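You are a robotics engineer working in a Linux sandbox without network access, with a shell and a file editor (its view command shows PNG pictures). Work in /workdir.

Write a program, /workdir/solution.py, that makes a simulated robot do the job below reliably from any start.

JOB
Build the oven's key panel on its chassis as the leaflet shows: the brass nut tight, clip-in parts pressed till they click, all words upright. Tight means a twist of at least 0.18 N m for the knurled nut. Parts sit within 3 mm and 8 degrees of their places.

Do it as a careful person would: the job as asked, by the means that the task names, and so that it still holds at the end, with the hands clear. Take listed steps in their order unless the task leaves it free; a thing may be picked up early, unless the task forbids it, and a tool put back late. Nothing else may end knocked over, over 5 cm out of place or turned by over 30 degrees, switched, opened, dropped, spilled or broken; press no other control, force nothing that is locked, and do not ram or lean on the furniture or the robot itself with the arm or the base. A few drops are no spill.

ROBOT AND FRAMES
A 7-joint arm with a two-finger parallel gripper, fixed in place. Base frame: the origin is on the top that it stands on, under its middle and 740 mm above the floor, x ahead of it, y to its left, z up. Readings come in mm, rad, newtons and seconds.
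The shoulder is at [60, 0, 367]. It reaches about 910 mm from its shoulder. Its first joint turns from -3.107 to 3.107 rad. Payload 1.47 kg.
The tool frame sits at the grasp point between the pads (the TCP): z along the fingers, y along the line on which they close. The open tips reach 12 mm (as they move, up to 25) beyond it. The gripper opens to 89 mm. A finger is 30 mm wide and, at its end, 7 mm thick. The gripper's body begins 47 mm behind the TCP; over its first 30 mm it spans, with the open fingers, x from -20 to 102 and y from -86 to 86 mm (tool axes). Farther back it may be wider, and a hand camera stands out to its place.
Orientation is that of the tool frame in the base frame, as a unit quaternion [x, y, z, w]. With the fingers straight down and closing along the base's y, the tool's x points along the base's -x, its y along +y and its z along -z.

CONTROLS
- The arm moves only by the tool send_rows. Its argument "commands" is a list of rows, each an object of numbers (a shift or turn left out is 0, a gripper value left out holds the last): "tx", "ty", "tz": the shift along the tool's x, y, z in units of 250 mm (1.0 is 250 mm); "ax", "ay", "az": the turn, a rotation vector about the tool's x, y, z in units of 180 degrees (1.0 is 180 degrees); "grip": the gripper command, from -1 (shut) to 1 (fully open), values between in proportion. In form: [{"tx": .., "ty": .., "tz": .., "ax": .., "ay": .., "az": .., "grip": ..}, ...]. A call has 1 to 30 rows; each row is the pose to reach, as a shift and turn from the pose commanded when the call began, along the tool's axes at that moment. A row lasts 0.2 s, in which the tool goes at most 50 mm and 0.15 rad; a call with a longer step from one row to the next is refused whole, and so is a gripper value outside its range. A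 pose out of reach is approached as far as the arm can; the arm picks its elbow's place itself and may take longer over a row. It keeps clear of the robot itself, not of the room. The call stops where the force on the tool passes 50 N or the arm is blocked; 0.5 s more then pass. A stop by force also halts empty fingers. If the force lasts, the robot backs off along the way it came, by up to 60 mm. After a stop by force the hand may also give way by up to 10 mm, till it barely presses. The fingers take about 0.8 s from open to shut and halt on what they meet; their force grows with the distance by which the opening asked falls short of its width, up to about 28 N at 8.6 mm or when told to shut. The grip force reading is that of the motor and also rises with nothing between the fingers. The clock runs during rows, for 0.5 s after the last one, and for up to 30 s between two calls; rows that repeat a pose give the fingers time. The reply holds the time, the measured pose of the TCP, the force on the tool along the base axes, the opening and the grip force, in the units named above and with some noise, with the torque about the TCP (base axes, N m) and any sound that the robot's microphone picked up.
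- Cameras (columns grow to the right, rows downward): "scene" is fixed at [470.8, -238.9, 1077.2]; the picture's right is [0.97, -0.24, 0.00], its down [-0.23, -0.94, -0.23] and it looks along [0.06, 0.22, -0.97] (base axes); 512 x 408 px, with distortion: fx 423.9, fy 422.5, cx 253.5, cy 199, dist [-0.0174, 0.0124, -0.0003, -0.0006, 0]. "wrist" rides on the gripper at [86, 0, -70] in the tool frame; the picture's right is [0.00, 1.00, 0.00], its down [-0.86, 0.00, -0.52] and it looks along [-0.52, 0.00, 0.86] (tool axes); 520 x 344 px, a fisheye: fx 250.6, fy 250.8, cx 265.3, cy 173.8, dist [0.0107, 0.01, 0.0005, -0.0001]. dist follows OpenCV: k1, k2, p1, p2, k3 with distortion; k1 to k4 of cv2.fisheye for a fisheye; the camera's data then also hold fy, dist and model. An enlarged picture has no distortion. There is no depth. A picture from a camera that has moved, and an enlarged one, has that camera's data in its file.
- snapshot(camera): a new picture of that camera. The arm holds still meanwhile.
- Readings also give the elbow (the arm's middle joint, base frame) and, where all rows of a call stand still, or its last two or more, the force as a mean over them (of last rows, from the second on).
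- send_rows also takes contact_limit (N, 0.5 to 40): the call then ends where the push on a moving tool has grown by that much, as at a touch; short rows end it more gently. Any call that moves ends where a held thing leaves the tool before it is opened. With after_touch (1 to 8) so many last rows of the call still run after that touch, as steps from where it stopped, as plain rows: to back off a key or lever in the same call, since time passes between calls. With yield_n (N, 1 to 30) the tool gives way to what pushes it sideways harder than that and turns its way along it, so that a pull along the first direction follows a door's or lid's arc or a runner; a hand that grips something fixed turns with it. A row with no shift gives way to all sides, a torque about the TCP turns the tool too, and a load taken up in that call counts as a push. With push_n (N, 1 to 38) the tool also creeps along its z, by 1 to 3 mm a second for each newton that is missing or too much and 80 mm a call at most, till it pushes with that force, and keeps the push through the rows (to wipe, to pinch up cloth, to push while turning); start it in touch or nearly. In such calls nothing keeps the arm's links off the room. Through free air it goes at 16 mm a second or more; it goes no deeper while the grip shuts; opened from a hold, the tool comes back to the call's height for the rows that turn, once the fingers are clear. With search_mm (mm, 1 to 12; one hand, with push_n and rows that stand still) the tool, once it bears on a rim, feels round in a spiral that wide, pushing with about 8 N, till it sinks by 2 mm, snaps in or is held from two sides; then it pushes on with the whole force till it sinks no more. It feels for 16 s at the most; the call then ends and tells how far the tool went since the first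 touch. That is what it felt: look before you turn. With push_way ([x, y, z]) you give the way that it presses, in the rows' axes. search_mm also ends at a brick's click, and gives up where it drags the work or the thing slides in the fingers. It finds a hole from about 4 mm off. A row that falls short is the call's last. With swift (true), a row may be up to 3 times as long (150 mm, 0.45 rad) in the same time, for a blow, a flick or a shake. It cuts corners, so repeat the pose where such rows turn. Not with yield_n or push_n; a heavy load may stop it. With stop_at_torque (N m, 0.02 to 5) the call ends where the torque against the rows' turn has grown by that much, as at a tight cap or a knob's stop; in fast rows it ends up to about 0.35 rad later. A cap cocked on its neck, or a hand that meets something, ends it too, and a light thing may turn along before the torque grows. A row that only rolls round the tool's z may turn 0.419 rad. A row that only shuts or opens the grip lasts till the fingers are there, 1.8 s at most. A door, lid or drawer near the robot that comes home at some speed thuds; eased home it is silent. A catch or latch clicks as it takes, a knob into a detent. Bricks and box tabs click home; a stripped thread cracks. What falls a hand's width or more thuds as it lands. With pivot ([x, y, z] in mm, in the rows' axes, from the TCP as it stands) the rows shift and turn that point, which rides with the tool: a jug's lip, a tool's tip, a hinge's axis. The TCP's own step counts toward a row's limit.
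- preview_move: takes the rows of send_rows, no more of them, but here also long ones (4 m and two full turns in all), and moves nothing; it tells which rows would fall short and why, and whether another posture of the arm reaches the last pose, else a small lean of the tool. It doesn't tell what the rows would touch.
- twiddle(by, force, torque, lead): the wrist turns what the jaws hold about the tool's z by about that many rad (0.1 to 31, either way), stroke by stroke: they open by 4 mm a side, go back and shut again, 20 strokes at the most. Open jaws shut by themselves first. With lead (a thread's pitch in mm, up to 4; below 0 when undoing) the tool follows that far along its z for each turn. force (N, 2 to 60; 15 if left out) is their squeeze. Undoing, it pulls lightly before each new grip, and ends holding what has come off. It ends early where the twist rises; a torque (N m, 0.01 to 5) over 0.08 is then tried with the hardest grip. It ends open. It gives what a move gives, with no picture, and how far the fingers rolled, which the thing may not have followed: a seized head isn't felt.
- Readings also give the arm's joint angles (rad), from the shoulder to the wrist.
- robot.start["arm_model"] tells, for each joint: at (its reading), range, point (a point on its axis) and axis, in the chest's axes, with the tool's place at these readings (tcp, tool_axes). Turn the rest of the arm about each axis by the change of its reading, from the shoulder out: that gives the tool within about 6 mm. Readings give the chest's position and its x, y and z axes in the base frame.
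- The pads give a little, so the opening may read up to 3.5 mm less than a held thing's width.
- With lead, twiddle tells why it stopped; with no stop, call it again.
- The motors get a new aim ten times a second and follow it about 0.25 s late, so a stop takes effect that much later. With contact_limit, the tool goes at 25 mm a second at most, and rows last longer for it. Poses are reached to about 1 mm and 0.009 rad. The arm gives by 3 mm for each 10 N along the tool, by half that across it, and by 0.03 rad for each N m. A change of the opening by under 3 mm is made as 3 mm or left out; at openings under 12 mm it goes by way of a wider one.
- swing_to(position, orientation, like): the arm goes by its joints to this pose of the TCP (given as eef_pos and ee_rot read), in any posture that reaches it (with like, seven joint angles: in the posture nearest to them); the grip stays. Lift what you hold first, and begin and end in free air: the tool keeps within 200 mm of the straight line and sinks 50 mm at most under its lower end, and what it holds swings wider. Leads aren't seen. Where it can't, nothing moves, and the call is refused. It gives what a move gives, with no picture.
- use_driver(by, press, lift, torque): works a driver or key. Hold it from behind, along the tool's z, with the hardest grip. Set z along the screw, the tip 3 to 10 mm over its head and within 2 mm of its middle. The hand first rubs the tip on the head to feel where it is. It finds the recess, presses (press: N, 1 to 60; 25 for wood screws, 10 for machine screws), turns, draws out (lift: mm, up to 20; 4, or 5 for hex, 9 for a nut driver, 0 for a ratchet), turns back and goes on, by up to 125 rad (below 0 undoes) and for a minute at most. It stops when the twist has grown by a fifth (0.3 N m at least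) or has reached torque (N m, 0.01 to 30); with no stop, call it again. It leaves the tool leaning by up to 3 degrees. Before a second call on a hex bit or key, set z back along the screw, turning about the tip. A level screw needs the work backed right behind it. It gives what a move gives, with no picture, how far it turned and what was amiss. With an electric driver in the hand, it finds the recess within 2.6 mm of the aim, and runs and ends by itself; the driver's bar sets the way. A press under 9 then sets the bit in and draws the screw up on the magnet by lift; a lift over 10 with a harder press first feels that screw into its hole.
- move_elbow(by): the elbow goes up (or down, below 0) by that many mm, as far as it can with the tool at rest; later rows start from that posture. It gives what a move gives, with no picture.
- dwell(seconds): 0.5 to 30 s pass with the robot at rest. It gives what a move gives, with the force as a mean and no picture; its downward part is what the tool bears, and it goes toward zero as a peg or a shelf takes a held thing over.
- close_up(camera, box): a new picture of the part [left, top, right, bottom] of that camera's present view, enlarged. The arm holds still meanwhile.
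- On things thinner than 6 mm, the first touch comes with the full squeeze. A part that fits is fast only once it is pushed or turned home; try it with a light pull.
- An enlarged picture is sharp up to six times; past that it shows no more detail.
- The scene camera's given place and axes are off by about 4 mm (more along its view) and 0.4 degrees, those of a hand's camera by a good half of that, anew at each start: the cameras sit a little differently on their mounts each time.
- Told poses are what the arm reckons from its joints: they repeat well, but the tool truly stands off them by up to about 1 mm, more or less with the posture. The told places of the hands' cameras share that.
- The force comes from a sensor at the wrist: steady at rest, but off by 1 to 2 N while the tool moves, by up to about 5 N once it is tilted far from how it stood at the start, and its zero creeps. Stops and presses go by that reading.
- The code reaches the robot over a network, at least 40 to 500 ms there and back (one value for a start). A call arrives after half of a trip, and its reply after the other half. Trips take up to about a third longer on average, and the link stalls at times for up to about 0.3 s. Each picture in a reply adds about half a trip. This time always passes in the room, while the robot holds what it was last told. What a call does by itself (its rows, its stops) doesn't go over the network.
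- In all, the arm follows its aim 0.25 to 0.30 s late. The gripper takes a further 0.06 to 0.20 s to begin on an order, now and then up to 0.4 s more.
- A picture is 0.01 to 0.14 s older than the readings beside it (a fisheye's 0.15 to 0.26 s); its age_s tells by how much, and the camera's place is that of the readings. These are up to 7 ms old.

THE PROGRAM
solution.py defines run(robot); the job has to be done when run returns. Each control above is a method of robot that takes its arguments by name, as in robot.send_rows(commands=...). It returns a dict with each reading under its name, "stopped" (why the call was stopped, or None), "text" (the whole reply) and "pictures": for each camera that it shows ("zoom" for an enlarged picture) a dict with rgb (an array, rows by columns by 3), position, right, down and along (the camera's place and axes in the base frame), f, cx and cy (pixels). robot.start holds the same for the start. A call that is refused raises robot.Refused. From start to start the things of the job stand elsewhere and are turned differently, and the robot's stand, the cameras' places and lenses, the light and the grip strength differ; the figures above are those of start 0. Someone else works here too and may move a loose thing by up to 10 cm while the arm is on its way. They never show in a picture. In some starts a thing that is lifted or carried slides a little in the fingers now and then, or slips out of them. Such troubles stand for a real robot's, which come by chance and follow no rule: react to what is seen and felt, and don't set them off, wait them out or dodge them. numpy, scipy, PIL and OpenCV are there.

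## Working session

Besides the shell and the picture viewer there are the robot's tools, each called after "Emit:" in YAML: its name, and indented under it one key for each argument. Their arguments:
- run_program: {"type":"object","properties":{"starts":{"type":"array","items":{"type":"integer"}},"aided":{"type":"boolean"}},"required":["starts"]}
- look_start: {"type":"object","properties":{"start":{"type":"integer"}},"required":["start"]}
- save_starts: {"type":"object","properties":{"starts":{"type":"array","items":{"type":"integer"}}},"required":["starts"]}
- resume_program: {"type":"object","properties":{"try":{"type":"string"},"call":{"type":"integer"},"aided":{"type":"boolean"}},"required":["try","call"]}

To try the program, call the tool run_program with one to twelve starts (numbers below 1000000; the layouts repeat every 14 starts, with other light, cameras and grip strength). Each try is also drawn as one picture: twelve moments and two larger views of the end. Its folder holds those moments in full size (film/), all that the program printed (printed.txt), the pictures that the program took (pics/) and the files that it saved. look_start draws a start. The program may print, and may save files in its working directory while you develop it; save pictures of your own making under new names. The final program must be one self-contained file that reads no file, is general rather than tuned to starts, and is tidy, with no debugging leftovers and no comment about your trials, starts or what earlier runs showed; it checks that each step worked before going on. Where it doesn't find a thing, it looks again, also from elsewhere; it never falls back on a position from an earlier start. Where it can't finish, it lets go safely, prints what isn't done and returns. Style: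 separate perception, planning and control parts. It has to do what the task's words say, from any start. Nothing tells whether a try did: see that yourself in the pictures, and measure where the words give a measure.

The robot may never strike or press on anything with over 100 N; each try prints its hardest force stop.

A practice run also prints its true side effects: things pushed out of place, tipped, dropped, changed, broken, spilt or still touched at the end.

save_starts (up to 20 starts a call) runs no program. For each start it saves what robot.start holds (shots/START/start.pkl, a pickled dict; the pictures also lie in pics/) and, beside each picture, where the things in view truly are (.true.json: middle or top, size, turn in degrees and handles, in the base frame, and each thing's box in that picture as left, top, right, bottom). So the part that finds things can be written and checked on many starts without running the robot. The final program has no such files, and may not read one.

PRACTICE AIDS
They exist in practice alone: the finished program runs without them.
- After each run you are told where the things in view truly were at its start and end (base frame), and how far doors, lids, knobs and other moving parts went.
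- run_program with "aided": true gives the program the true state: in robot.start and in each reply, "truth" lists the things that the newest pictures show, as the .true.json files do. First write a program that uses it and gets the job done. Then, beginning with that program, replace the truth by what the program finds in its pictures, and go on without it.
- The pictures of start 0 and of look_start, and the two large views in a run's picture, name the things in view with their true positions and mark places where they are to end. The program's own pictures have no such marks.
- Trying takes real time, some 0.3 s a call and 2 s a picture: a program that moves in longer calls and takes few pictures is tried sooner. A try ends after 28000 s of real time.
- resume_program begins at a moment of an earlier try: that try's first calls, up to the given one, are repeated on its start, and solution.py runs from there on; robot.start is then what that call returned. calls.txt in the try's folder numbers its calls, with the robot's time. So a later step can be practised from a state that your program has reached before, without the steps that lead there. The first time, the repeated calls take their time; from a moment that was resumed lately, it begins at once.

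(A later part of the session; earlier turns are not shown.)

```bash
cd /workdir && cat src/70_arm.py src/72_survey.py
```

```text
# =============================================================================
# Control: the arm
# =============================================================================

class Setback(Exception):
    """A step did not go as planned; it may be tried again."""


class Impasse(Exception):
    """The job can't be taken further."""


class Arm:
    """The robot's controls, with a record of the commanded pose that rows start from."""

    # How far the tool gives for each newton, along the axes outward from the robot, sideways and up.
    GIVE = np.array([[0.64, 0, 0.28], [0, 0.6, 0], [0.28, 0, 0.53]])

    def __init__(self, robot):
        self.robot, self.reading = robot, robot.start
        self.kinematics = Kinematics(robot.start)
        self.aim = self.tool
        self.lens = View(robot.start["pictures"]["wrist"])
        self.mount = inverse(self.tool) @ self.lens.told
        self.correction = np.eye(4)
        self.tare = np.zeros(3)
        self.heard = []

    @property
    def tool(self):
        return pose(self.reading["eef_pos"], Rotation.from_quat(self.reading["ee_rot"]).as_rotvec())

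    @property
    def opening(self):
        return self.reading["opening"]

    @property
    def joints(self):
        return np.array(self.reading["joint angles"])

    @property
    def force(self):
        return np.array(self.reading["wrist_force"]) - self.tare

    def call(self, control, **arguments):
        try:
            reply = getattr(self.robot, control)(**arguments)
        except self.robot.Refused as refusal:
            raise Setback(f"{control} was refused: {refusal}") from None
        if "eef_pos" in reply:
            self.reading = reply
        self.heard += re.findall(r"snap|click|pop|thud|crack", " ".join(re.findall(r"heard: (.*)", reply["text"])))
        return reply

    def poses(self, goals, step):
        """Poses that lead in short straight steps from the commanded one through the goals."""
        for here, goal in zip((self.aim, *goals), goals):
            change = inverse(here) @ goal
            shift, turn = change[:3, 3], turn_of(change)
            count = int(max(1, np.ceil(np.linalg.norm(shift) / step), np.ceil(np.linalg.norm(turn) / 0.14)))
            yield from (here @ pose(shift * k / count, turn * k / count) for k in range(1, count + 1))

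    def row(self, goal, opening):
        change = inverse(self.aim) @ goal
        row = dict(zip(("tx", "ty", "tz", "ax", "ay", "az"), np.r_[change[:3, 3] / 250, turn_of(change) / np.pi].tolist()))
        return row if opening is None else dict(row, grip=float(np.clip(2 * opening / FULL_OPENING - 1, -1, 1)))

    def move(self, *goals, opening=None, step=45.0, hold=0, **options):
        """Go through the goals, or stay, while the jaws go to an opening; returns whether the tool got there."""
        poses = list(self.poses(goals or (self.aim,), step))
        poses += poses[-1:] * hold
        for first in range(0, len(poses), 30):
            some = poses[first:first + 30]
            reply = self.call("send_rows", commands=[self.row(goal, opening) for goal in some], **options)
            if reply["stopped"] or "out of reach" in reply["text"]:
                self.aim = self.tool
                return False
            self.aim = some[-1]
        return True

    def feel(self, goal):
        """Go slowly towards a pose; returns whether the tool touched something on the way."""
        self.tare = np.array(self.reading["wrist_force"])
        return not self.move(goal, step=2.0, contact_limit=4)

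    def press(self, force):
        """Bear straight down on what the tool touches with about this force, and with none sideways."""
        x, y = self.tool[:2, 3] - self.kinematics.points[0, :2]
        axes = flat_pose(0, 0, 0, np.arctan2(y, x))[:3, :3]
        self.move(shifted(self.aim, axes @ self.GIVE @ axes.T @ (self.force - force * UP)), step=1.6, hold=1)

    def swing(self, joints):
        """Go by the joints, in a straight line; in shorter legs where the robot refuses the whole way."""
        for _ in range(10):
            start = self.joints
            for share in (1.0, 0.5, 0.25, 0.7, 0.35, 0.12):
                leg = start + share * (joints - start)
                goal = self.kinematics.forward(leg[None])[0][0]
                try:
                    reply = self.call("swing_to", position=goal[:3, 3].tolist(), like=leg.tolist(),
                                      orientation=Rotation.from_matrix(goal[:3, :3]).as_quat().tolist())
                except Setback:
                    continue
                self.aim = self.tool if reply["stopped"] else goal
                if reply["stopped"]:
                    raise Setback(f"the arm was stopped on its way: {reply['stopped']}")
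                if share == 1.0:
                    return
                break
            else:
                path = self.kinematics.forward(np.linspace(start, start + 0.25 * (joints - start), 5))[0]
                self.move(*path[1:], step=25)
        raise Setback("the arm found no way there")

    def camera_at(self, position, yaw, pitch):
        """The tool pose that puts the hand camera at a place; the angles are in degrees."""
        turn = tool_pose((0, 0, 0), np.radians(yaw), np.radians(pitch))
        return shifted(turn, np.array(position) - apply(turn, self.mount[:3, 3]))

    def camera_on(self, point, distance, yaw, pitch):
        """The tool pose that aims the hand camera at a point."""
        along = (self.camera_at(point, yaw, pitch) @ self.mount)[:3, 2]
        return self.camera_at(point - distance * along, yaw, pitch)

    def rest(self):
        self.call("dwell", seconds=0.5)

    def look(self, points=None):
        """A picture from the hand camera: the whole view, or an enlargement that holds these points."""
        if points is None:
            picture = self.call("snapshot", camera="wrist")["pictures"]["wrist"]
        else:
            pixels = self.lens.pixels(apply(inverse(self.tool @ self.mount @ self.correction), points))
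            middle, half = (pixels.max(0) + pixels.min(0)) / 2, np.maximum(np.ptp(pixels, axis=0) / 2, 40)
            middle = np.clip(middle, 20, self.lens.size - 20)
            box = np.r_[np.maximum(middle - half, 0), np.minimum(middle + half, self.lens.size - 1)]
            picture = self.call("close_up", camera="wrist", box=[int(value) for value in np.round(box)])["pictures"]["zoom"]
        return View(picture, self.correction, [(finger_shape(self.opening), self.tool)])


class Surveyor:
    """Moves the hand camera about and keeps the scene up to date."""

    def __init__(self, arm, parts):
        self.arm, self.parts = arm, parts
        self.scene = self.planner = None
        self.last_seen = {}    # poses of the parts before they were looked for anew

    @property
    def wanted(self):
        return [part for part in self.parts if not self.scene or part not in self.scene.fitted]

    def travel(self, joints, held=None, hold=None):
        """Swing to joint angles by a way that is clear of all that is known."""
        load = apply(inverse(hold), held.body.skin()) if held else ()
        way = self.planner.route(self.arm.joints, joints, self.arm.opening, self.scene.things(held), load)
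        if way is None:
            raise Setback("no clear way was found")
        for stop in way:
            self.arm.swing(stop)

    def go(self, tool):
        """Take the empty hand to a pose and let it settle; returns whether it can get there."""
        joints, within = self.arm.kinematics.solve(tool)
        if not within[0] or (self.planner and self.planner.arm_room(joints, self.arm.opening, self.scene.things())[0] < 8):
            return False
        self.travel(joints[0]) if self.planner else self.arm.swing(joints[0])
        self.arm.rest()
        return True

    def find_bench(self):
        """Find the chassis and the two sheets from high above, and calibrate the hand camera on the chassis."""
        arm = self.arm
        arm.move(shifted(arm.aim, 80 * UP), opening=FULL_OPENING)
        for x, y in ((600, -20), (560, 180), (560, -220), (700, 0)):
            if self.go(arm.camera_at((x, y, 480), 0, 12)):
                overview = arm.look()
                chassis = find_chassis(CHASSIS, overview)
                if chassis.score * chassis.seen > 0.35:
                    break
        else:
            raise Impasse("the chassis was not found")
        self.go(arm.camera_at(apply(chassis.pose, (100, 60, 425)), np.degrees(yaw_of(chassis.pose)) + 90, 35))
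        behind = arm.look()
        self.scene = Scene(chassis.pose, table_colour(overview, chassis.pose), table_edge(overview, chassis.pose),
                           self.fixtures(behind, chassis.pose))
        self.planner = Planner(arm.kinematics, self.scene)
        views = []
        for yaw, y in ((90, 50), (150, 0), (0, 90), (-90, -60), (0, -90)):
            if self.go(chassis.pose @ tool_pose((0, y, 90), np.radians(yaw))):
                views.append(arm.look(apply(chassis.pose, [(x, np.clip(y + by, -135, 135), 0) for x in (-50, 50) for by in (-70, 70)])))
        arm.correction, fit = calibrate(CHASSIS, views, chassis.pose)
        behind.pose = behind.told @ arm.correction
        self.scene.chassis, self.scene.fixtures = fit.pose, self.fixtures(behind, fit.pose)

    @staticmethod
    def fixtures(view, chassis):
        return [(ROBOT_STAND, np.eye(4))] + [(sheet[0], find_sheet(sheet, view, chassis, []).pose) for sheet in SHEETS]

    def scan(self, region, parts):
        """Sightings of parts that stand in a region (x0, y0, x1, y1) of the table."""
        x0, y0, x1, y1 = region
        view = self.arm.look(np.array([(x, y, 0) for x in (x0, x1) for y in (y0, y1)]))
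        covers = [(CHASSIS, self.scene.chassis)] + self.scene.fixtures
        return find_parts(view, parts, self.scene, covers, (x0 - 40, y0 - 40, x1 + 40, y1 + 40))

    def survey(self, asides=(0, 90, -90)):
        """Look the whole table over for the parts that are not fitted yet; again from the sides while one is in doubt."""
        wanted, y, sightings = self.wanted, self.scene.chassis[1, 3], []
        self.arm.move(opening=FULL_OPENING)
        for aside in asides:
            for camera_x, x0, x1, pitch in ((330, 60, 340, 0), (420, 270, 550, 15), (640, 480, 760, 15), (800, 690, 970, 20)):
                if self.go(self.arm.camera_at((camera_x, y + aside, 450), 0, pitch)):
                    sightings += self.scan((x0, y - 270, x1, y + 30), wanted) + self.scan((x0, y - 10, x1, y + 290), wanted)
            found = assign(sightings)
            if all(part in found and found[part].sure for part in wanted):
                break
        self.last_seen.update(self.scene.loose)
        self.scene.loose = {part: sighting.pose for part, sighting in found.items()}
        return found

    def scan_round(self, part, point):
        """A sighting of a part that stands on the table not far from a point, or None."""
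        x, y, _ = point
        if not self.go(self.arm.camera_at((np.clip(x + 60, 330, 800), y, 420), 0, 18 if x > 300 else 0)):
            return None
        known = [Sighting(other, place, 0.6, True) for other, place in self.scene.loose.items() if other.body is part.body]
        return assign(known + self.scan((x - 130, y - 130, x + 130, y + 130), [part, *self.scene.loose])).get(part)

    def hunt(self, part, point, reach=60):
        """A sighting of a part that lies any way round near a point, from views on up to four sides, or None."""
        point, margin, views = np.r_[point[:2], 18.0], 0.3 * max(part.body.size), []
        for side in (-90, 0, 90, 180):
            for pitch, turn in itertools.product((-6, 10, 24, 45), (0, 25, -25)):
                if self.go(self.arm.camera_on(point, 215, side + turn, pitch)):
                    views.append(self.arm.look(point + grid(72 + margin, 12)))
                    break
        if len(views) < 2:
            return None
        sighting = find_fallen(part, views, point, reach + margin, self.scene)
        centre = apply(sighting.pose, part.body.centre)
        if reach > 25 and sighting.quality > 0.25 and np.linalg.norm((centre - point)[:2]) > (55 if sighting.quality > 0.7 else 25):
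            return self.hunt(part, centre, 25) or sighting
        return sighting

    def searches(self, part, last, fallen):
        """Ever wider looks for a part: round its last place, all over the table, and on the chassis."""
        standing = lambda sighting: sighting if sighting and sighting.sure else None
        if last is not None:
            if not fallen:
                yield standing(self.scan_round(part, last[:3, 3]))
            yield self.hunt(part, last[:3, 3])
        seen = self.survey((0, 90)).get(part)
        if seen:
            yield self.hunt(part, seen.pose[:3, 3], 25) if fallen or not seen.sure else seen
        around = [] if last is None else [last[:3, 3] + 100 * heading(turn) for turn in np.arange(6) * np.pi / 3]
        for point in around + [apply(self.scene.chassis, (0, y, 0)) for y in (-85, 0, 85)]:
            yield self.hunt(part, point)

    def look_for(self, part, fallen):
        """Find a part again that is not where it was; returns whether its print was read."""
        last = self.last_seen[part] = self.scene.loose.pop(part, self.last_seen.get(part))
        best = None
        self.arm.move(opening=FULL_OPENING)
        for sighting in self.searches(part, last, fallen):
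            best = sighting if sighting and (not best or sighting.quality > best.quality) else best
            if best and best.quality > 0.5:
                break
        if not best or best.quality < 0.33:
            raise Impasse(f"the {part.name} was not found")
        # The nut's two ends look alike: it is taken to lie the way round that it was left.
        other_way = part.joint == "thread" and last is not None and last[:3, 2] @ best.pose[:3, 2] < -0.5
        self.scene.loose[part] = best.pose @ part.body.flip if other_way else best.pose
        return best.legible
```

```bash
cd /workdir && cat src/74_fit.py src/39_scene.py; cat dev/hooks.py
```

```text
class Fitter:
    """Takes one part to its place."""

    NEAR = 27.0     # how far short of a grasp the hand stops for a look
    HOVER = 9.0     # how far above its guides a part is held for a look
    TRIES = 24      # how often a part may be taken, set down or sought
    # Where a part is tried, in mm from its place, while it stands on the rim of its guides.
    SIDESTEPS = ((0, 0), (1.3, 0), (-1.3, 0), (0, 1.1), (0, -1.1), (2.6, 0), (-2.6, 0))

    def __init__(self, arm, surveyor):
        self.arm, self.surveyor, self.scene, self.planner = arm, surveyor, surveyor.scene, surveyor.planner
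        self.grasp = None        # of the part in the hand
        self.as_taken = None     # its place and a view of it as the jaws shut
        self.doubt = None        # "moved", "fallen" or "blocked", where the part has to be looked into
        self.read = False        # its print was read when it was last looked for
        self.tight = False       # the nut has taken its torque
        self.failed = []         # tool poses of the grasps that were tried on it in vain
        self.spare = 0.8         # the least room that the fingers must have round it

    def persist(self, part, step, tries):
        """Repeat a step, starting over after a setback, till it says that it is done; returns whether it did."""
        for _ in range(tries):
            try:
                if step(self, part):
                    return True
            except Setback as setback:
                print(f"{part.name}: {setback}")
                if self.grasp and not self.holds():
                    self.release(part, self.arm.tool @ inverse(self.grasp.hold), "fallen")
                self.withdraw(part)
        if self.holds():
            self.give_up(part)
        return False

    def fit(self, part):
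        if not self.persist(part, Fitter.advance, self.TRIES):
            raise Impasse(f"the {part.name} could not be fitted")

    def advance(self, part):
        """Do the next thing that a part needs; returns whether it is fitted."""
        if self.grasp:
            self.set_down(part)
        elif self.doubt == "blocked":
            self.make_room(part)
        elif self.doubt or part not in self.scene.loose:
            self.look_for(part)
        elif self.scene.in_guides(part) and (part.joint != "thread" or self.tight):
            self.finish(part)
        elif self.take(part) and self.grasp.direct:
            self.insert(part, self.line_up(part))
        return part in self.scene.fitted

    def put_aside(self, part):
        """Do the next thing that takes a part to a free spot; returns whether it is there."""
        if self.doubt:
            self.look_for(part)
        elif self.grasp or self.take(part):
            self.set_down(part)
            return True
        return False

    def look_for(self, part):
        self.read, self.doubt = self.surveyor.look_for(part, self.doubt in ("fallen", "blocked")), None

    def make_room(self, part):
        """Where a part can't be got at: see what stands round it now and move that aside, or do with less room."""
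        scene, place = self.scene, self.scene.loose[part]
        self.surveyor.survey()
        scene.loose[part], self.doubt = place, "fallen"
        for other in scene.neighbours(part, 35):
            if Fitter(self.arm, self.surveyor).persist(other, Fitter.put_aside, 4):
                return
        self.spare = max(self.spare - 0.65, -0.5)

    def holds(self):
        return self.grasp is not None and self.grasp.widths[0] - 4 < self.arm.opening < self.grasp.widths[1] + 1.5

    def check_hold(self):
        if not self.holds():
            raise Setback("it slipped out of the fingers")

    def release(self, part, place, doubt=None):
        """Note that a part is out of the hand, and about where."""
        self.grasp, self.scene.loose[part], self.doubt, self.read = None, place, doubt, False

    def withdraw(self, part):
        """Take a low hand straight up, or back along the fingers where that has more room."""
        arm, things = self.arm, self.scene.things(part)
        if arm.tool[2, 3] < 125:
            ways = (shifted(arm.aim, STANDOFF * UP), backed(arm.aim, STANDOFF))
            arm.move(max(ways, key=lambda tool: self.planner.hand_room(tool, arm.opening, things, (0,))), step=20)

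    def give_up(self, part):
        """Free the hand: on a free spot if it can, or else on what is under it."""
        try:
            self.set_down(part)
        except Setback:
            self.arm.feel(shifted(self.arm.aim, (12 - self.arm.tool[2, 3]) * UP))
            self.arm.move(opening=min(self.arm.opening + RELEASE, FULL_OPENING))

    def sight(self, part):
        """A close look at a part that stands on the table; where it is another of its build, the two trade places."""
        scene, guess = self.scene, self.scene.loose[part]
        view = self.arm.look(apply(guess, part.body.corners(14)))
        kin = [part] + [other for other in self.surveyor.wanted if other.body is part.body and other is not part]
        sighting = sight_standing(kin, view, guess, scene.table, scene.things(part))
        if sighting.quality < 0.3:
            self.doubt = "moved"
            raise Setback("it is not where it was seen")
        if not (sighting.legible or self.read):
            self.doubt = "fallen"
            raise Setback("its print can't be read")
        if sighting.part is not part:
            scene.loose[part] = scene.loose.get(sighting.part, guess)
        scene.loose[sighting.part] = sighting.pose
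        return sighting.part is part

    def take(self, part):
        """Pick a part up; returns False where a close look shows that it has to be reached in another way."""
        arm, biases = self.arm, [(tool, 6.0) for tool in self.failed]
        grasp = planned = self.planner.grasp(part, arm.joints, biases, self.spare)
        if planned is None:
            self.doubt = "blocked"
            raise Setback("no way to take it was found")
        self.failed.append(planned.tool)
        if planned.opening < arm.opening - 3:
            arm.move(opening=planned.opening)
        self.surveyor.travel(planned.joints)
        arm.move(backed(planned.tool, self.NEAR), opening=planned.opening, hold=2)
        if stands(planned.place):
            grasp = self.sight(part) and self.planner.grasp(part, arm.joints, biases + [(planned.tool, -4.0)], self.spare)
        taken = bool(grasp) and angle_between(planned.tool, grasp.tool) < 0.3
        if taken:
            self.close_on(part, grasp)
        else:
            arm.move(backed(planned.tool, STANDOFF), step=25)
        self.failed.pop()
        return taken

    def close_on(self, part, grasp):
        """Go the last stretch to a grasp, shut the jaws and lift the part a little."""
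        arm = self.arm
        if arm.move(backed(grasp.tool, self.NEAR - 2), grasp.tool, opening=grasp.opening, step=5, contact_limit=5):
            arm.move(opening=0)
            self.grasp = grasp
        if not self.holds():
            arm.move(opening=grasp.opening)
            doubts = ("blocked", None if stands(grasp.place) else "fallen", "fallen")
            self.release(part, grasp.place, doubts[len(self.failed) % 3])
            raise Setback("the jaws did not get it")
        del self.scene.loose[part]
        if stands(grasp.place):
            grasp.hold = settled(inverse(grasp.place) @ arm.tool)
        if grasp.direct:
            place = arm.tool @ inverse(grasp.hold)
            self.as_taken = (place, arm.look(apply(place, part.body.corners(8))))
        arm.move(shifted(arm.aim, 15 * UP), step=8)
        self.check_hold()

    def carry(self, part, goal):
        """Take the held part to a pose: low, so that it would not fall far, or by a swing where there is no such way."""
        arm, hold = self.arm, self.grasp.hold
        for _ in range(2):
            path = self.planner.carry(part, self.grasp, arm.joints, arm.aim @ inverse(hold), goal)
            arrived = path is not None and arm.move(path[0], *path[:-1], path[-2], path[-1], hold=2)
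            if path is not None and not self.holds():
                stop = np.argmin(np.linalg.norm(path[:, :3, 3] - arm.tool[:3, 3], axis=1))
                self.release(part, path[max(stop - 2, 0)] @ inverse(hold), "fallen")
            self.check_hold()
            if arrived:
                return
            self.withdraw(part)
            self.check_hold()
        self.surveyor.travel(self.planner.reachable([backed(goal @ hold, -CARRY_HEIGHT)])[0][0], part, hold)
        arm.move(goal @ hold, step=20, hold=2)
        self.check_hold()

    def set_down(self, part):
        """Put the held part on a free spot of the table, upright or a quarter turn nearer to that."""
        arm, grasp, blocked = self.arm, self.grasp, []
        for spot in self.planner.rest_spots(part, grasp, (arm.aim @ inverse(grasp.hold))[:3, 3] * (1, 1, 0)):
            if any(np.linalg.norm(spot[:3, 3] - point) < 50 for point in blocked):
                continue
            let_go, lying = (spot @ place for place in grasp.landing)
            self.carry(part, shifted(let_go, CARRY_HEIGHT * UP))
            arm.feel(shifted(let_go @ grasp.hold, -8 * UP))
            self.check_hold()
            if self.height(let_go) < 13:
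                arm.move(opening=grasp.parting)
                self.release(part, lying, None if stands(grasp.place) else "fallen")
                arm.move(backed(arm.aim, STANDOFF), step=25)
                return
            blocked.append(spot[:3, 3])
            arm.move(shifted(arm.aim, 15 * UP))
        raise Setback("no free spot was found to set it down")

    def line_up(self, part):
        """Hold a part over its place, see that it sits in the fingers as it did, and return where its home is."""
        arm, scene, seat = self.arm, self.scene, self.scene.seat(part)
        self.carry(part, shifted(seat, (part.body.entry + self.HOVER) * UP))
        held = arm.tool @ inverse(self.grasp.hold)
        view = arm.look(np.r_[apply(held, part.body.corners(8)), apply(seat, part.body.corners(22))])
        if has_slid(part.body, *self.as_taken, view):
            raise Setback("it slid in the fingers")
        fit = refine(scene.assembly(), [view], scene.chassis, (0.7, 0.7, 0.1, 0.001, 0.001, 0.001), [(part.body.solid, held)])
        return shifted(seat, np.clip(0.7 * (fit.pose @ inverse(scene.chassis) @ seat - seat)[:3, 3], -0.7, 0.7) * (1, 1, 0))

    def height(self, home):
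        """How far the held part is above its home, if it has not slid."""
        return (self.arm.tool @ inverse(self.grasp.hold))[2, 3] - home[2, 3]

    def enter(self, part, home):
        """Lower the held part into its guides with a light push."""
        arm, body = self.arm, part.body
        for x, y in self.SIDESTEPS:
            tool = home @ flat_pose(x, y) @ self.grasp.hold
            arm.move(shifted(tool, (body.entry + 4) * UP), step=5)
            arm.feel(shifted(tool, -3 * UP))
            for _ in range(8):
                before = self.height(home)
                self.check_hold()
                arm.press(7)
                if self.height(home) < body.guided:
                    return
                if before - self.height(home) < 0.5:
                    break
            arm.press(0)
        raise Setback("it did not go into its guides")

    def click(self, forces):
        """Press harder step by step; returns whether the clip was heard."""
        for force in forces:
            if "snap" not in self.arm.heard:
                self.arm.press(force)
        return "snap" in self.arm.heard

    def let_go(self, part, home):
        arm, tool = self.arm, home @ self.grasp.hold
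        arm.press(1)
        arm.move(opening=self.grasp.widths[0] + RELEASE)
        self.release(part, home, "fallen")
        arm.move(shifted(arm.aim, 10 * UP), shifted(tool, 45 * UP), step=15, hold=1)

    def prodding(self, part):
        """The tool pose with the shut finger tips on a part that is home."""
        height, turn = part.body.prod
        return self.scene.chassis @ flat_pose(*part.seat) @ tool_pose((0, 0, height + tip_reach(0)), turn)

    def prod(self, part):
        """Press a part that stands in its guides with the shut finger tips, till it clicks or is felt to be home."""
        arm, tool = self.arm, self.prodding(part)
        arm.heard.clear()
        arm.move(shifted(tool, 45 * UP), shifted(tool, 16 * UP), opening=0, step=12)
        arm.feel(shifted(tool, -4 * UP))
        clicked = self.click((15, 27, 38, 38))
        arm.press(4)
        level = arm.tool[2, 3] - tool[2, 3]
        arm.move(shifted(tool, 45 * UP), step=15)
        if not clicked and abs(level) > 1.0:
            raise Setback("it did not click")

    def screw(self, part, home):
        """Run the nut down its thread and tighten it."""
        arm, tool = self.arm, home @ self.grasp.hold
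        for _ in range(3):
            if arm.force[2] < 3.5:
                arm.press(7)
        start = self.height(home)
        arm.press(2)
        if start < 3:
            self.grasp.hold, self.grasp.landing = part.body.flip @ self.grasp.hold, (part.body.flip, part.body.flip)
            raise Setback("it does not take the thread this way up")
        turned, tight = 0.0, False
        for _ in range(6):
            reply = arm.call("twiddle", by=19.0, force=15, torque=NUT_TORQUE, lead=THREAD_PITCH)
            turned += reply["fingers rolled"]
            arm.aim, tight = arm.tool, "torque" in (reply["stopped"] or "")
            height = start - THREAD_PITCH * turned / (2 * np.pi)
            if tight:
                break
            arm.move(tool_pose(tool[:3, 3] + (max(height, 0) + 0.5) * UP, yaw_of(arm.tool)))
        if tight and height > 2.5:
            arm.call("twiddle", by=-min(turned + 7, 31), force=40, lead=-THREAD_PITCH)
            arm.aim = arm.tool
            raise Setback("it bound on the thread")
        self.release(part, home, "fallen")
        arm.move(shifted(arm.aim, 45 * UP), step=15, hold=1)
        if not tight:
            raise Setback("it did not come tight")
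        self.tight = True

    def insert(self, part, home):
        self.arm.heard.clear()
        self.enter(part, home)
        if part.joint == "thread":
            self.screw(part, home)
        else:
            clicked = part.joint == "rest" or self.click((14, 19, 23, 23))
            self.let_go(part, home)
            if not clicked:
                self.prod(part)
        self.confirm(part)

    def confirm(self, part):
        """See that a part that was let go is on its place."""
        scene, seat = self.scene, self.scene.seat(part)
        view = self.arm.look(apply(seat, part.body.corners(16)))
        fit = refine(part.body.shape, [view], seat, (0.7, 0.7, 0.3, 0.005, 0.005, 0.01), scene.things(part))
        if fit.score < 0.36 or np.linalg.norm((fit.pose - seat)[:3, 3]) > 2.5:
            raise Setback("it is not seen on its place")
        scene.mark_fitted(part)
        self.arm.move(shifted(self.arm.aim, 30 * UP))

    def finish(self, part):
        """Make sure of a part that was found in its guides."""
        if part.joint == "clip":
            self.doubt = "fallen"
            self.surveyor.travel(self.planner.reachable([self.prodding(part)])[0][0])
            self.prod(part)
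            self.withdraw(part)
        self.scene.mark_fitted(part)


def run(robot):
    arm = Arm(robot)
    surveyor = Surveyor(arm, leaflet_steps())
    try:
        surveyor.find_bench()
        surveyor.survey()
        for part in surveyor.wanted:
            Fitter(arm, surveyor).fit(part)
    except (Setback, Impasse) as reason:
        print(f"Stopped: {reason}")
    arm.move(shifted(arm.aim, max(200 - arm.tool[2, 3], 5) * UP))
    left = [part.name for part in surveyor.wanted]
    print("Not done: " + ", ".join(left) if left else "The key panel is built.")


@dataclass
class Scene:
    """What is known of the bench."""
    chassis: np.ndarray
    table: np.ndarray                              # its colour
    edge: float                                    # its front edge, as a y of the chassis' frame
    fixtures: list                                 # (shape, pose) of what is never moved
    loose: dict = field(default_factory=dict)      # poses of the parts on the table
    fitted: list = field(default_factory=list)     # the parts on the chassis

    def things(self, but=None, fixtures=True):
        parts = {**self.loose, **{part: self.seat(part) for part in self.fitted}}
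        return ([(CHASSIS, self.chassis)] + self.fixtures * fixtures
                + [(part.body.solid, place) for part, place in parts.items() if part is not but])

    def neighbours(self, part, within):
        """The loose parts that stand near a loose part, the nearest first."""
        points = apply(self.loose[part], part.body.skin())
        gaps = {other: other.body.solid.gap(apply(inverse(place), points)).min()
                for other, place in self.loose.items() if other is not part}
        return sorted((other for other in gaps if gaps[other] < within), key=gaps.get)

    def from_edge(self, points):
        """How far points lie inside the table's front edge."""
        return apply(inverse(self.chassis), points)[..., 1] - self.edge

    def assembly(self):
        """The chassis and the parts on it as one shape."""
        shape = Shape().add(CHASSIS, (0, 0, 0))
        for part in self.fitted:
            shape.add(part.body.shape, part.seat)
        return shape

    def seat(self, part):
        return self.chassis @ flat_pose(*part.seat, part.turn)

    def over_seat(self, part, place):
        """How far a part at a pose is above its home, if it is over its place and the right way round; else None."""
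        body, offset = part.body, inverse(self.seat(part)) @ part.body.tidied(place)
        turn = 0.0 if body.round else wrap(yaw_of(offset), np.pi * (1 + part.worded))
        x, y, z = apply(offset, body.centre) - body.centre
        return z if offset[2, 2] > 0.98 and abs(turn) < 0.12 and np.hypot(x, y) < 2.8 and z > -2.5 else None

    def in_guides(self, part):
        """Whether a loose part is on its place and needs a push at the most."""
        height = self.over_seat(part, self.loose[part])
        return height is not None and height < (part.body.guided + 0.5 if part.joint == "clip" else 2.0)

    def mark_fitted(self, part):
        del self.loose[part]
        self.fitted.append(part)

# ---- dev hooks ----
import pickle,time,sys,functools
np.set_printoptions(precision=2,suppress=True,linewidth=200)
_tr=open('trace.txt','w')
def say(*a): print(*a,file=_tr,flush=True)
_print=print
def print(*a,**k):
    _print(*a,**k)
    if 'file' not in k: say('!!',*a)
LOG=[]; VERB=[True]; NCALL=[0]; START=[None]; CUR={}
_SKIP=('time','eef_pos','ee_rot','wrist_force','ft_torque','opening','grasp_force','joint angles','elbow','chest position','chest axes',"joints allow a turn about the tool's z of",'mean force','truth')
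def _where():
    f=sys._getframe(2); names=[]; part=None
    while f:
        n=f.f_code.co_name
        if n not in('call','_logged','move','look','w','advance','searches','<module>','run','build','fit','_run') and f.f_globals is globals():
            names.append(n)
            if part is None and isinstance(f.f_locals.get('part'),Part) and n not in('<listcomp>',): part=f.f_locals['part']
        f=f.f_back
    return '/'.join(names[:2][::-1]),part
_call=Arm.call
def _logged(self,control,**a):
    NCALL[0]+=1; tag,part=_where()
    try: r=_call(self,control,**a)
    except Setback as e:
        say('%3d REFUSED %s %s'%(NCALL[0],tag,e)); raise
    if r.get('pictures'):
        p=list(r['pictures'].values())[0]
        LOG.append(dict(n=NCALL[0],pic=p,tool=self.tool,o=self.opening,truth=r.get('truth'),corr=self.correction.copy(),tag=tag+' '+(part.name if part else '')))
        if 'scene' in CUR and CUR['scene']: s=CUR['scene']; LOG[-1].update(chassis=s.chassis,loose={p.name:T for p,T in s.loose.items()},fitted=[p.name for p in s.fitted],table=s.table,edge=s.edge,fix=[T for _,T in s.fixtures])
        say('%3d %s #%d %s'%(NCALL[0],control,len(LOG)-1,LOG[-1]['tag']))
    elif 'eef_pos' in r:
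        extra=[l[:200] for l in r['text'].split('\n') if l.split(':')[0] not in _SKIP and 'changed by as much as was asked' not in l]
        say('%3d %-9s %s t=%.1f p=%s F=%s T=%s o=%.1f g=%.0f %s%s'%(NCALL[0],control,tag,r['time'],r['eef_pos'],r['wrist_force'],r['ft_torque'],r['opening'],r['grasp_force'],'STOP ' if r['stopped'] else '',extra or ''))
    return r
Arm.call=_logged
def after(owner,name,note):
    f=getattr(owner,name) if owner else globals()[name]
    @functools.wraps(f)
    def w(*a,**k):
        r=f(*a,**k); note(r,*a); return r
    setattr(owner,name,w) if owner else globals().__setitem__(name,w)
def before(owner,name,note):
    f=getattr(owner,name)
    @functools.wraps(f)
    def w(*a,**k):
        note(*a); return f(*a,**k)
    setattr(owner,name,w)
def _caller(): 
    f=sys._getframe(3)
    return f.f_code.co_name,f.f_locals
after(None,'sight_standing',lambda r,kin,view,guess,*a: say('  sight',kin[0].name,'' if r.part is kin[0] else 'IS '+r.part.name,'q %.2f'%r.quality,r.legible,r.pose[:2,3]-guess[:2,3],'%.1f'%np.degrees(wrap(yaw_of(r.pose)-yaw_of(guess))),'at',r.pose[:3,3]))
after(None,'has_slid',lambda r,*a: r and say('  SLID'))
def _refined(r,shape,views,guess,*a):
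    name,loc=_caller()
    if name=='line_up': say('  base %.2f %.2f'%(r.score,r.seen),(r.pose@inverse(guess)@loc['seat']-loc['seat'])[:3,3])
    if name in('confirm','is_home'): say('  done %.2f %.2f'%(r.score,r.seen),(r.pose-guess)[:3,3],np.degrees(turn_of(inverse(guess)@r.pose)))
after(None,'refine',_refined)
before(Fitter,'close_on',lambda f,part,g: say('grasp',part.name,'direct',g.direct,'cost %.1f'%g.cost,'open',g.opening,g.joints))
def _pressed(r,arm,force=None):
    f=CUR.get('fitter')
    if f and f.grasp and 'part' in CUR: say('  >> %s'%('press %d'%force if np.ndim(force)==0 else 'touch'),(arm.tool@inverse(f.grasp.hold))[:3,3]-f.scene.seat(CUR['part'])[:3,3],arm.force,arm.heard)
after(Arm,'press',_pressed); after(Arm,'feel',_pressed)
def _fit(f,part):
    CUR.update(fitter=f,part=part); s=f.scene; k=len(s.fitted)
    pickle.dump(dict(chassis=s.chassis,table=s.table,fix=[T for _,T in s.fixtures],loose={p.name:T for p,T in s.loose.items()},fitted=[p.name for p in s.fitted],corr=f.arm.correction,start=START[0],n=NCALL[0]),open('state%d.pkl'%k,'wb')); say('== state',k,part.name,'call',NCALL[0])
before(Fitter,'fit',_fit)
def _bench(r,sv): CUR['scene']=sv.scene; say('corr',sv.arm.correction[:3,3],np.degrees(turn_of(sv.arm.correction)),'chassis',sv.scene.chassis[:3,3],np.degrees(turn_of(sv.scene.chassis)))
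after(Surveyor,'find_bench',_bench)
after(Surveyor,'survey',lambda r,sv,*a: say('survey: missing',[p.name for p in sv.parts if p not in sv.scene.loose and p not in sv.scene.fitted]))
after(Surveyor,'look_for',lambda r,sv,part,*a: say('look_for',part.name,sv.scene.loose[part][:3,3],'up',sv.scene.loose[part][2,:3],r))
def _hunted(r,part,views,point,reach,scene):
    LOG[-1].update(hunt=dict(part=part.name,n=len(views),point=point,reach=reach,pose=r.pose,q=r.quality))
    say('  hunt',part.name,len(views),'at',point,'q %.2f'%r.quality,r.legible,'centre',apply(r.pose,part.body.centre),'up',r.pose[2,:3])
after(None,'find_fallen',_hunted)
after(Planner,'carry',lambda r,pl,part,g,j,s,goal: say('  carry',None if r is None else (len(r),'%.0f mm'%np.linalg.norm(np.diff(r[:,:2,3],axis=0),axis=1).sum(),'top %.0f'%(r@inverse(g.hold))[:,2,3].max()),j))
def dump():
    for e in LOG:
        p=e['pic']
        if 'rgb' in p: e['pic']=dict({k:v for k,v in p.items() if k!='rgb'},png=cv2.imencode('.png',np.asarray(p['rgb']))[1])
    pickle.dump(LOG,open('log.pkl','wb'))
def restore(robot,path):
    parts=leaflet_steps(); P={p.name:p for p in parts}
    d=pickle.load(open(path,'rb')); now=robot.start; robot.start=d['start']; START[0]=d['start']; arm=Arm(robot); arm.reading=now; arm.aim=arm.tool; arm.correction=d['corr']; NCALL[0]=d['n']
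    sv=Surveyor(arm,parts); sv.scene=Scene(d['chassis'],d['table'],-224.0,list(zip([ROBOT_STAND]+[s[0] for s in SHEETS],d['fix'])),{P[k]:T for k,T in d['loose'].items()},[P[k] for k in d['fitted']]); sv.planner=Planner(arm.kinematics,sv.scene); CUR['scene']=sv.scene
    return arm,sv,P
_run=run
def run(robot):
    START[0]=dict(robot.start)
    try: experiment(robot) if 'experiment' in globals() else _run(robot)
    finally: dump()
```

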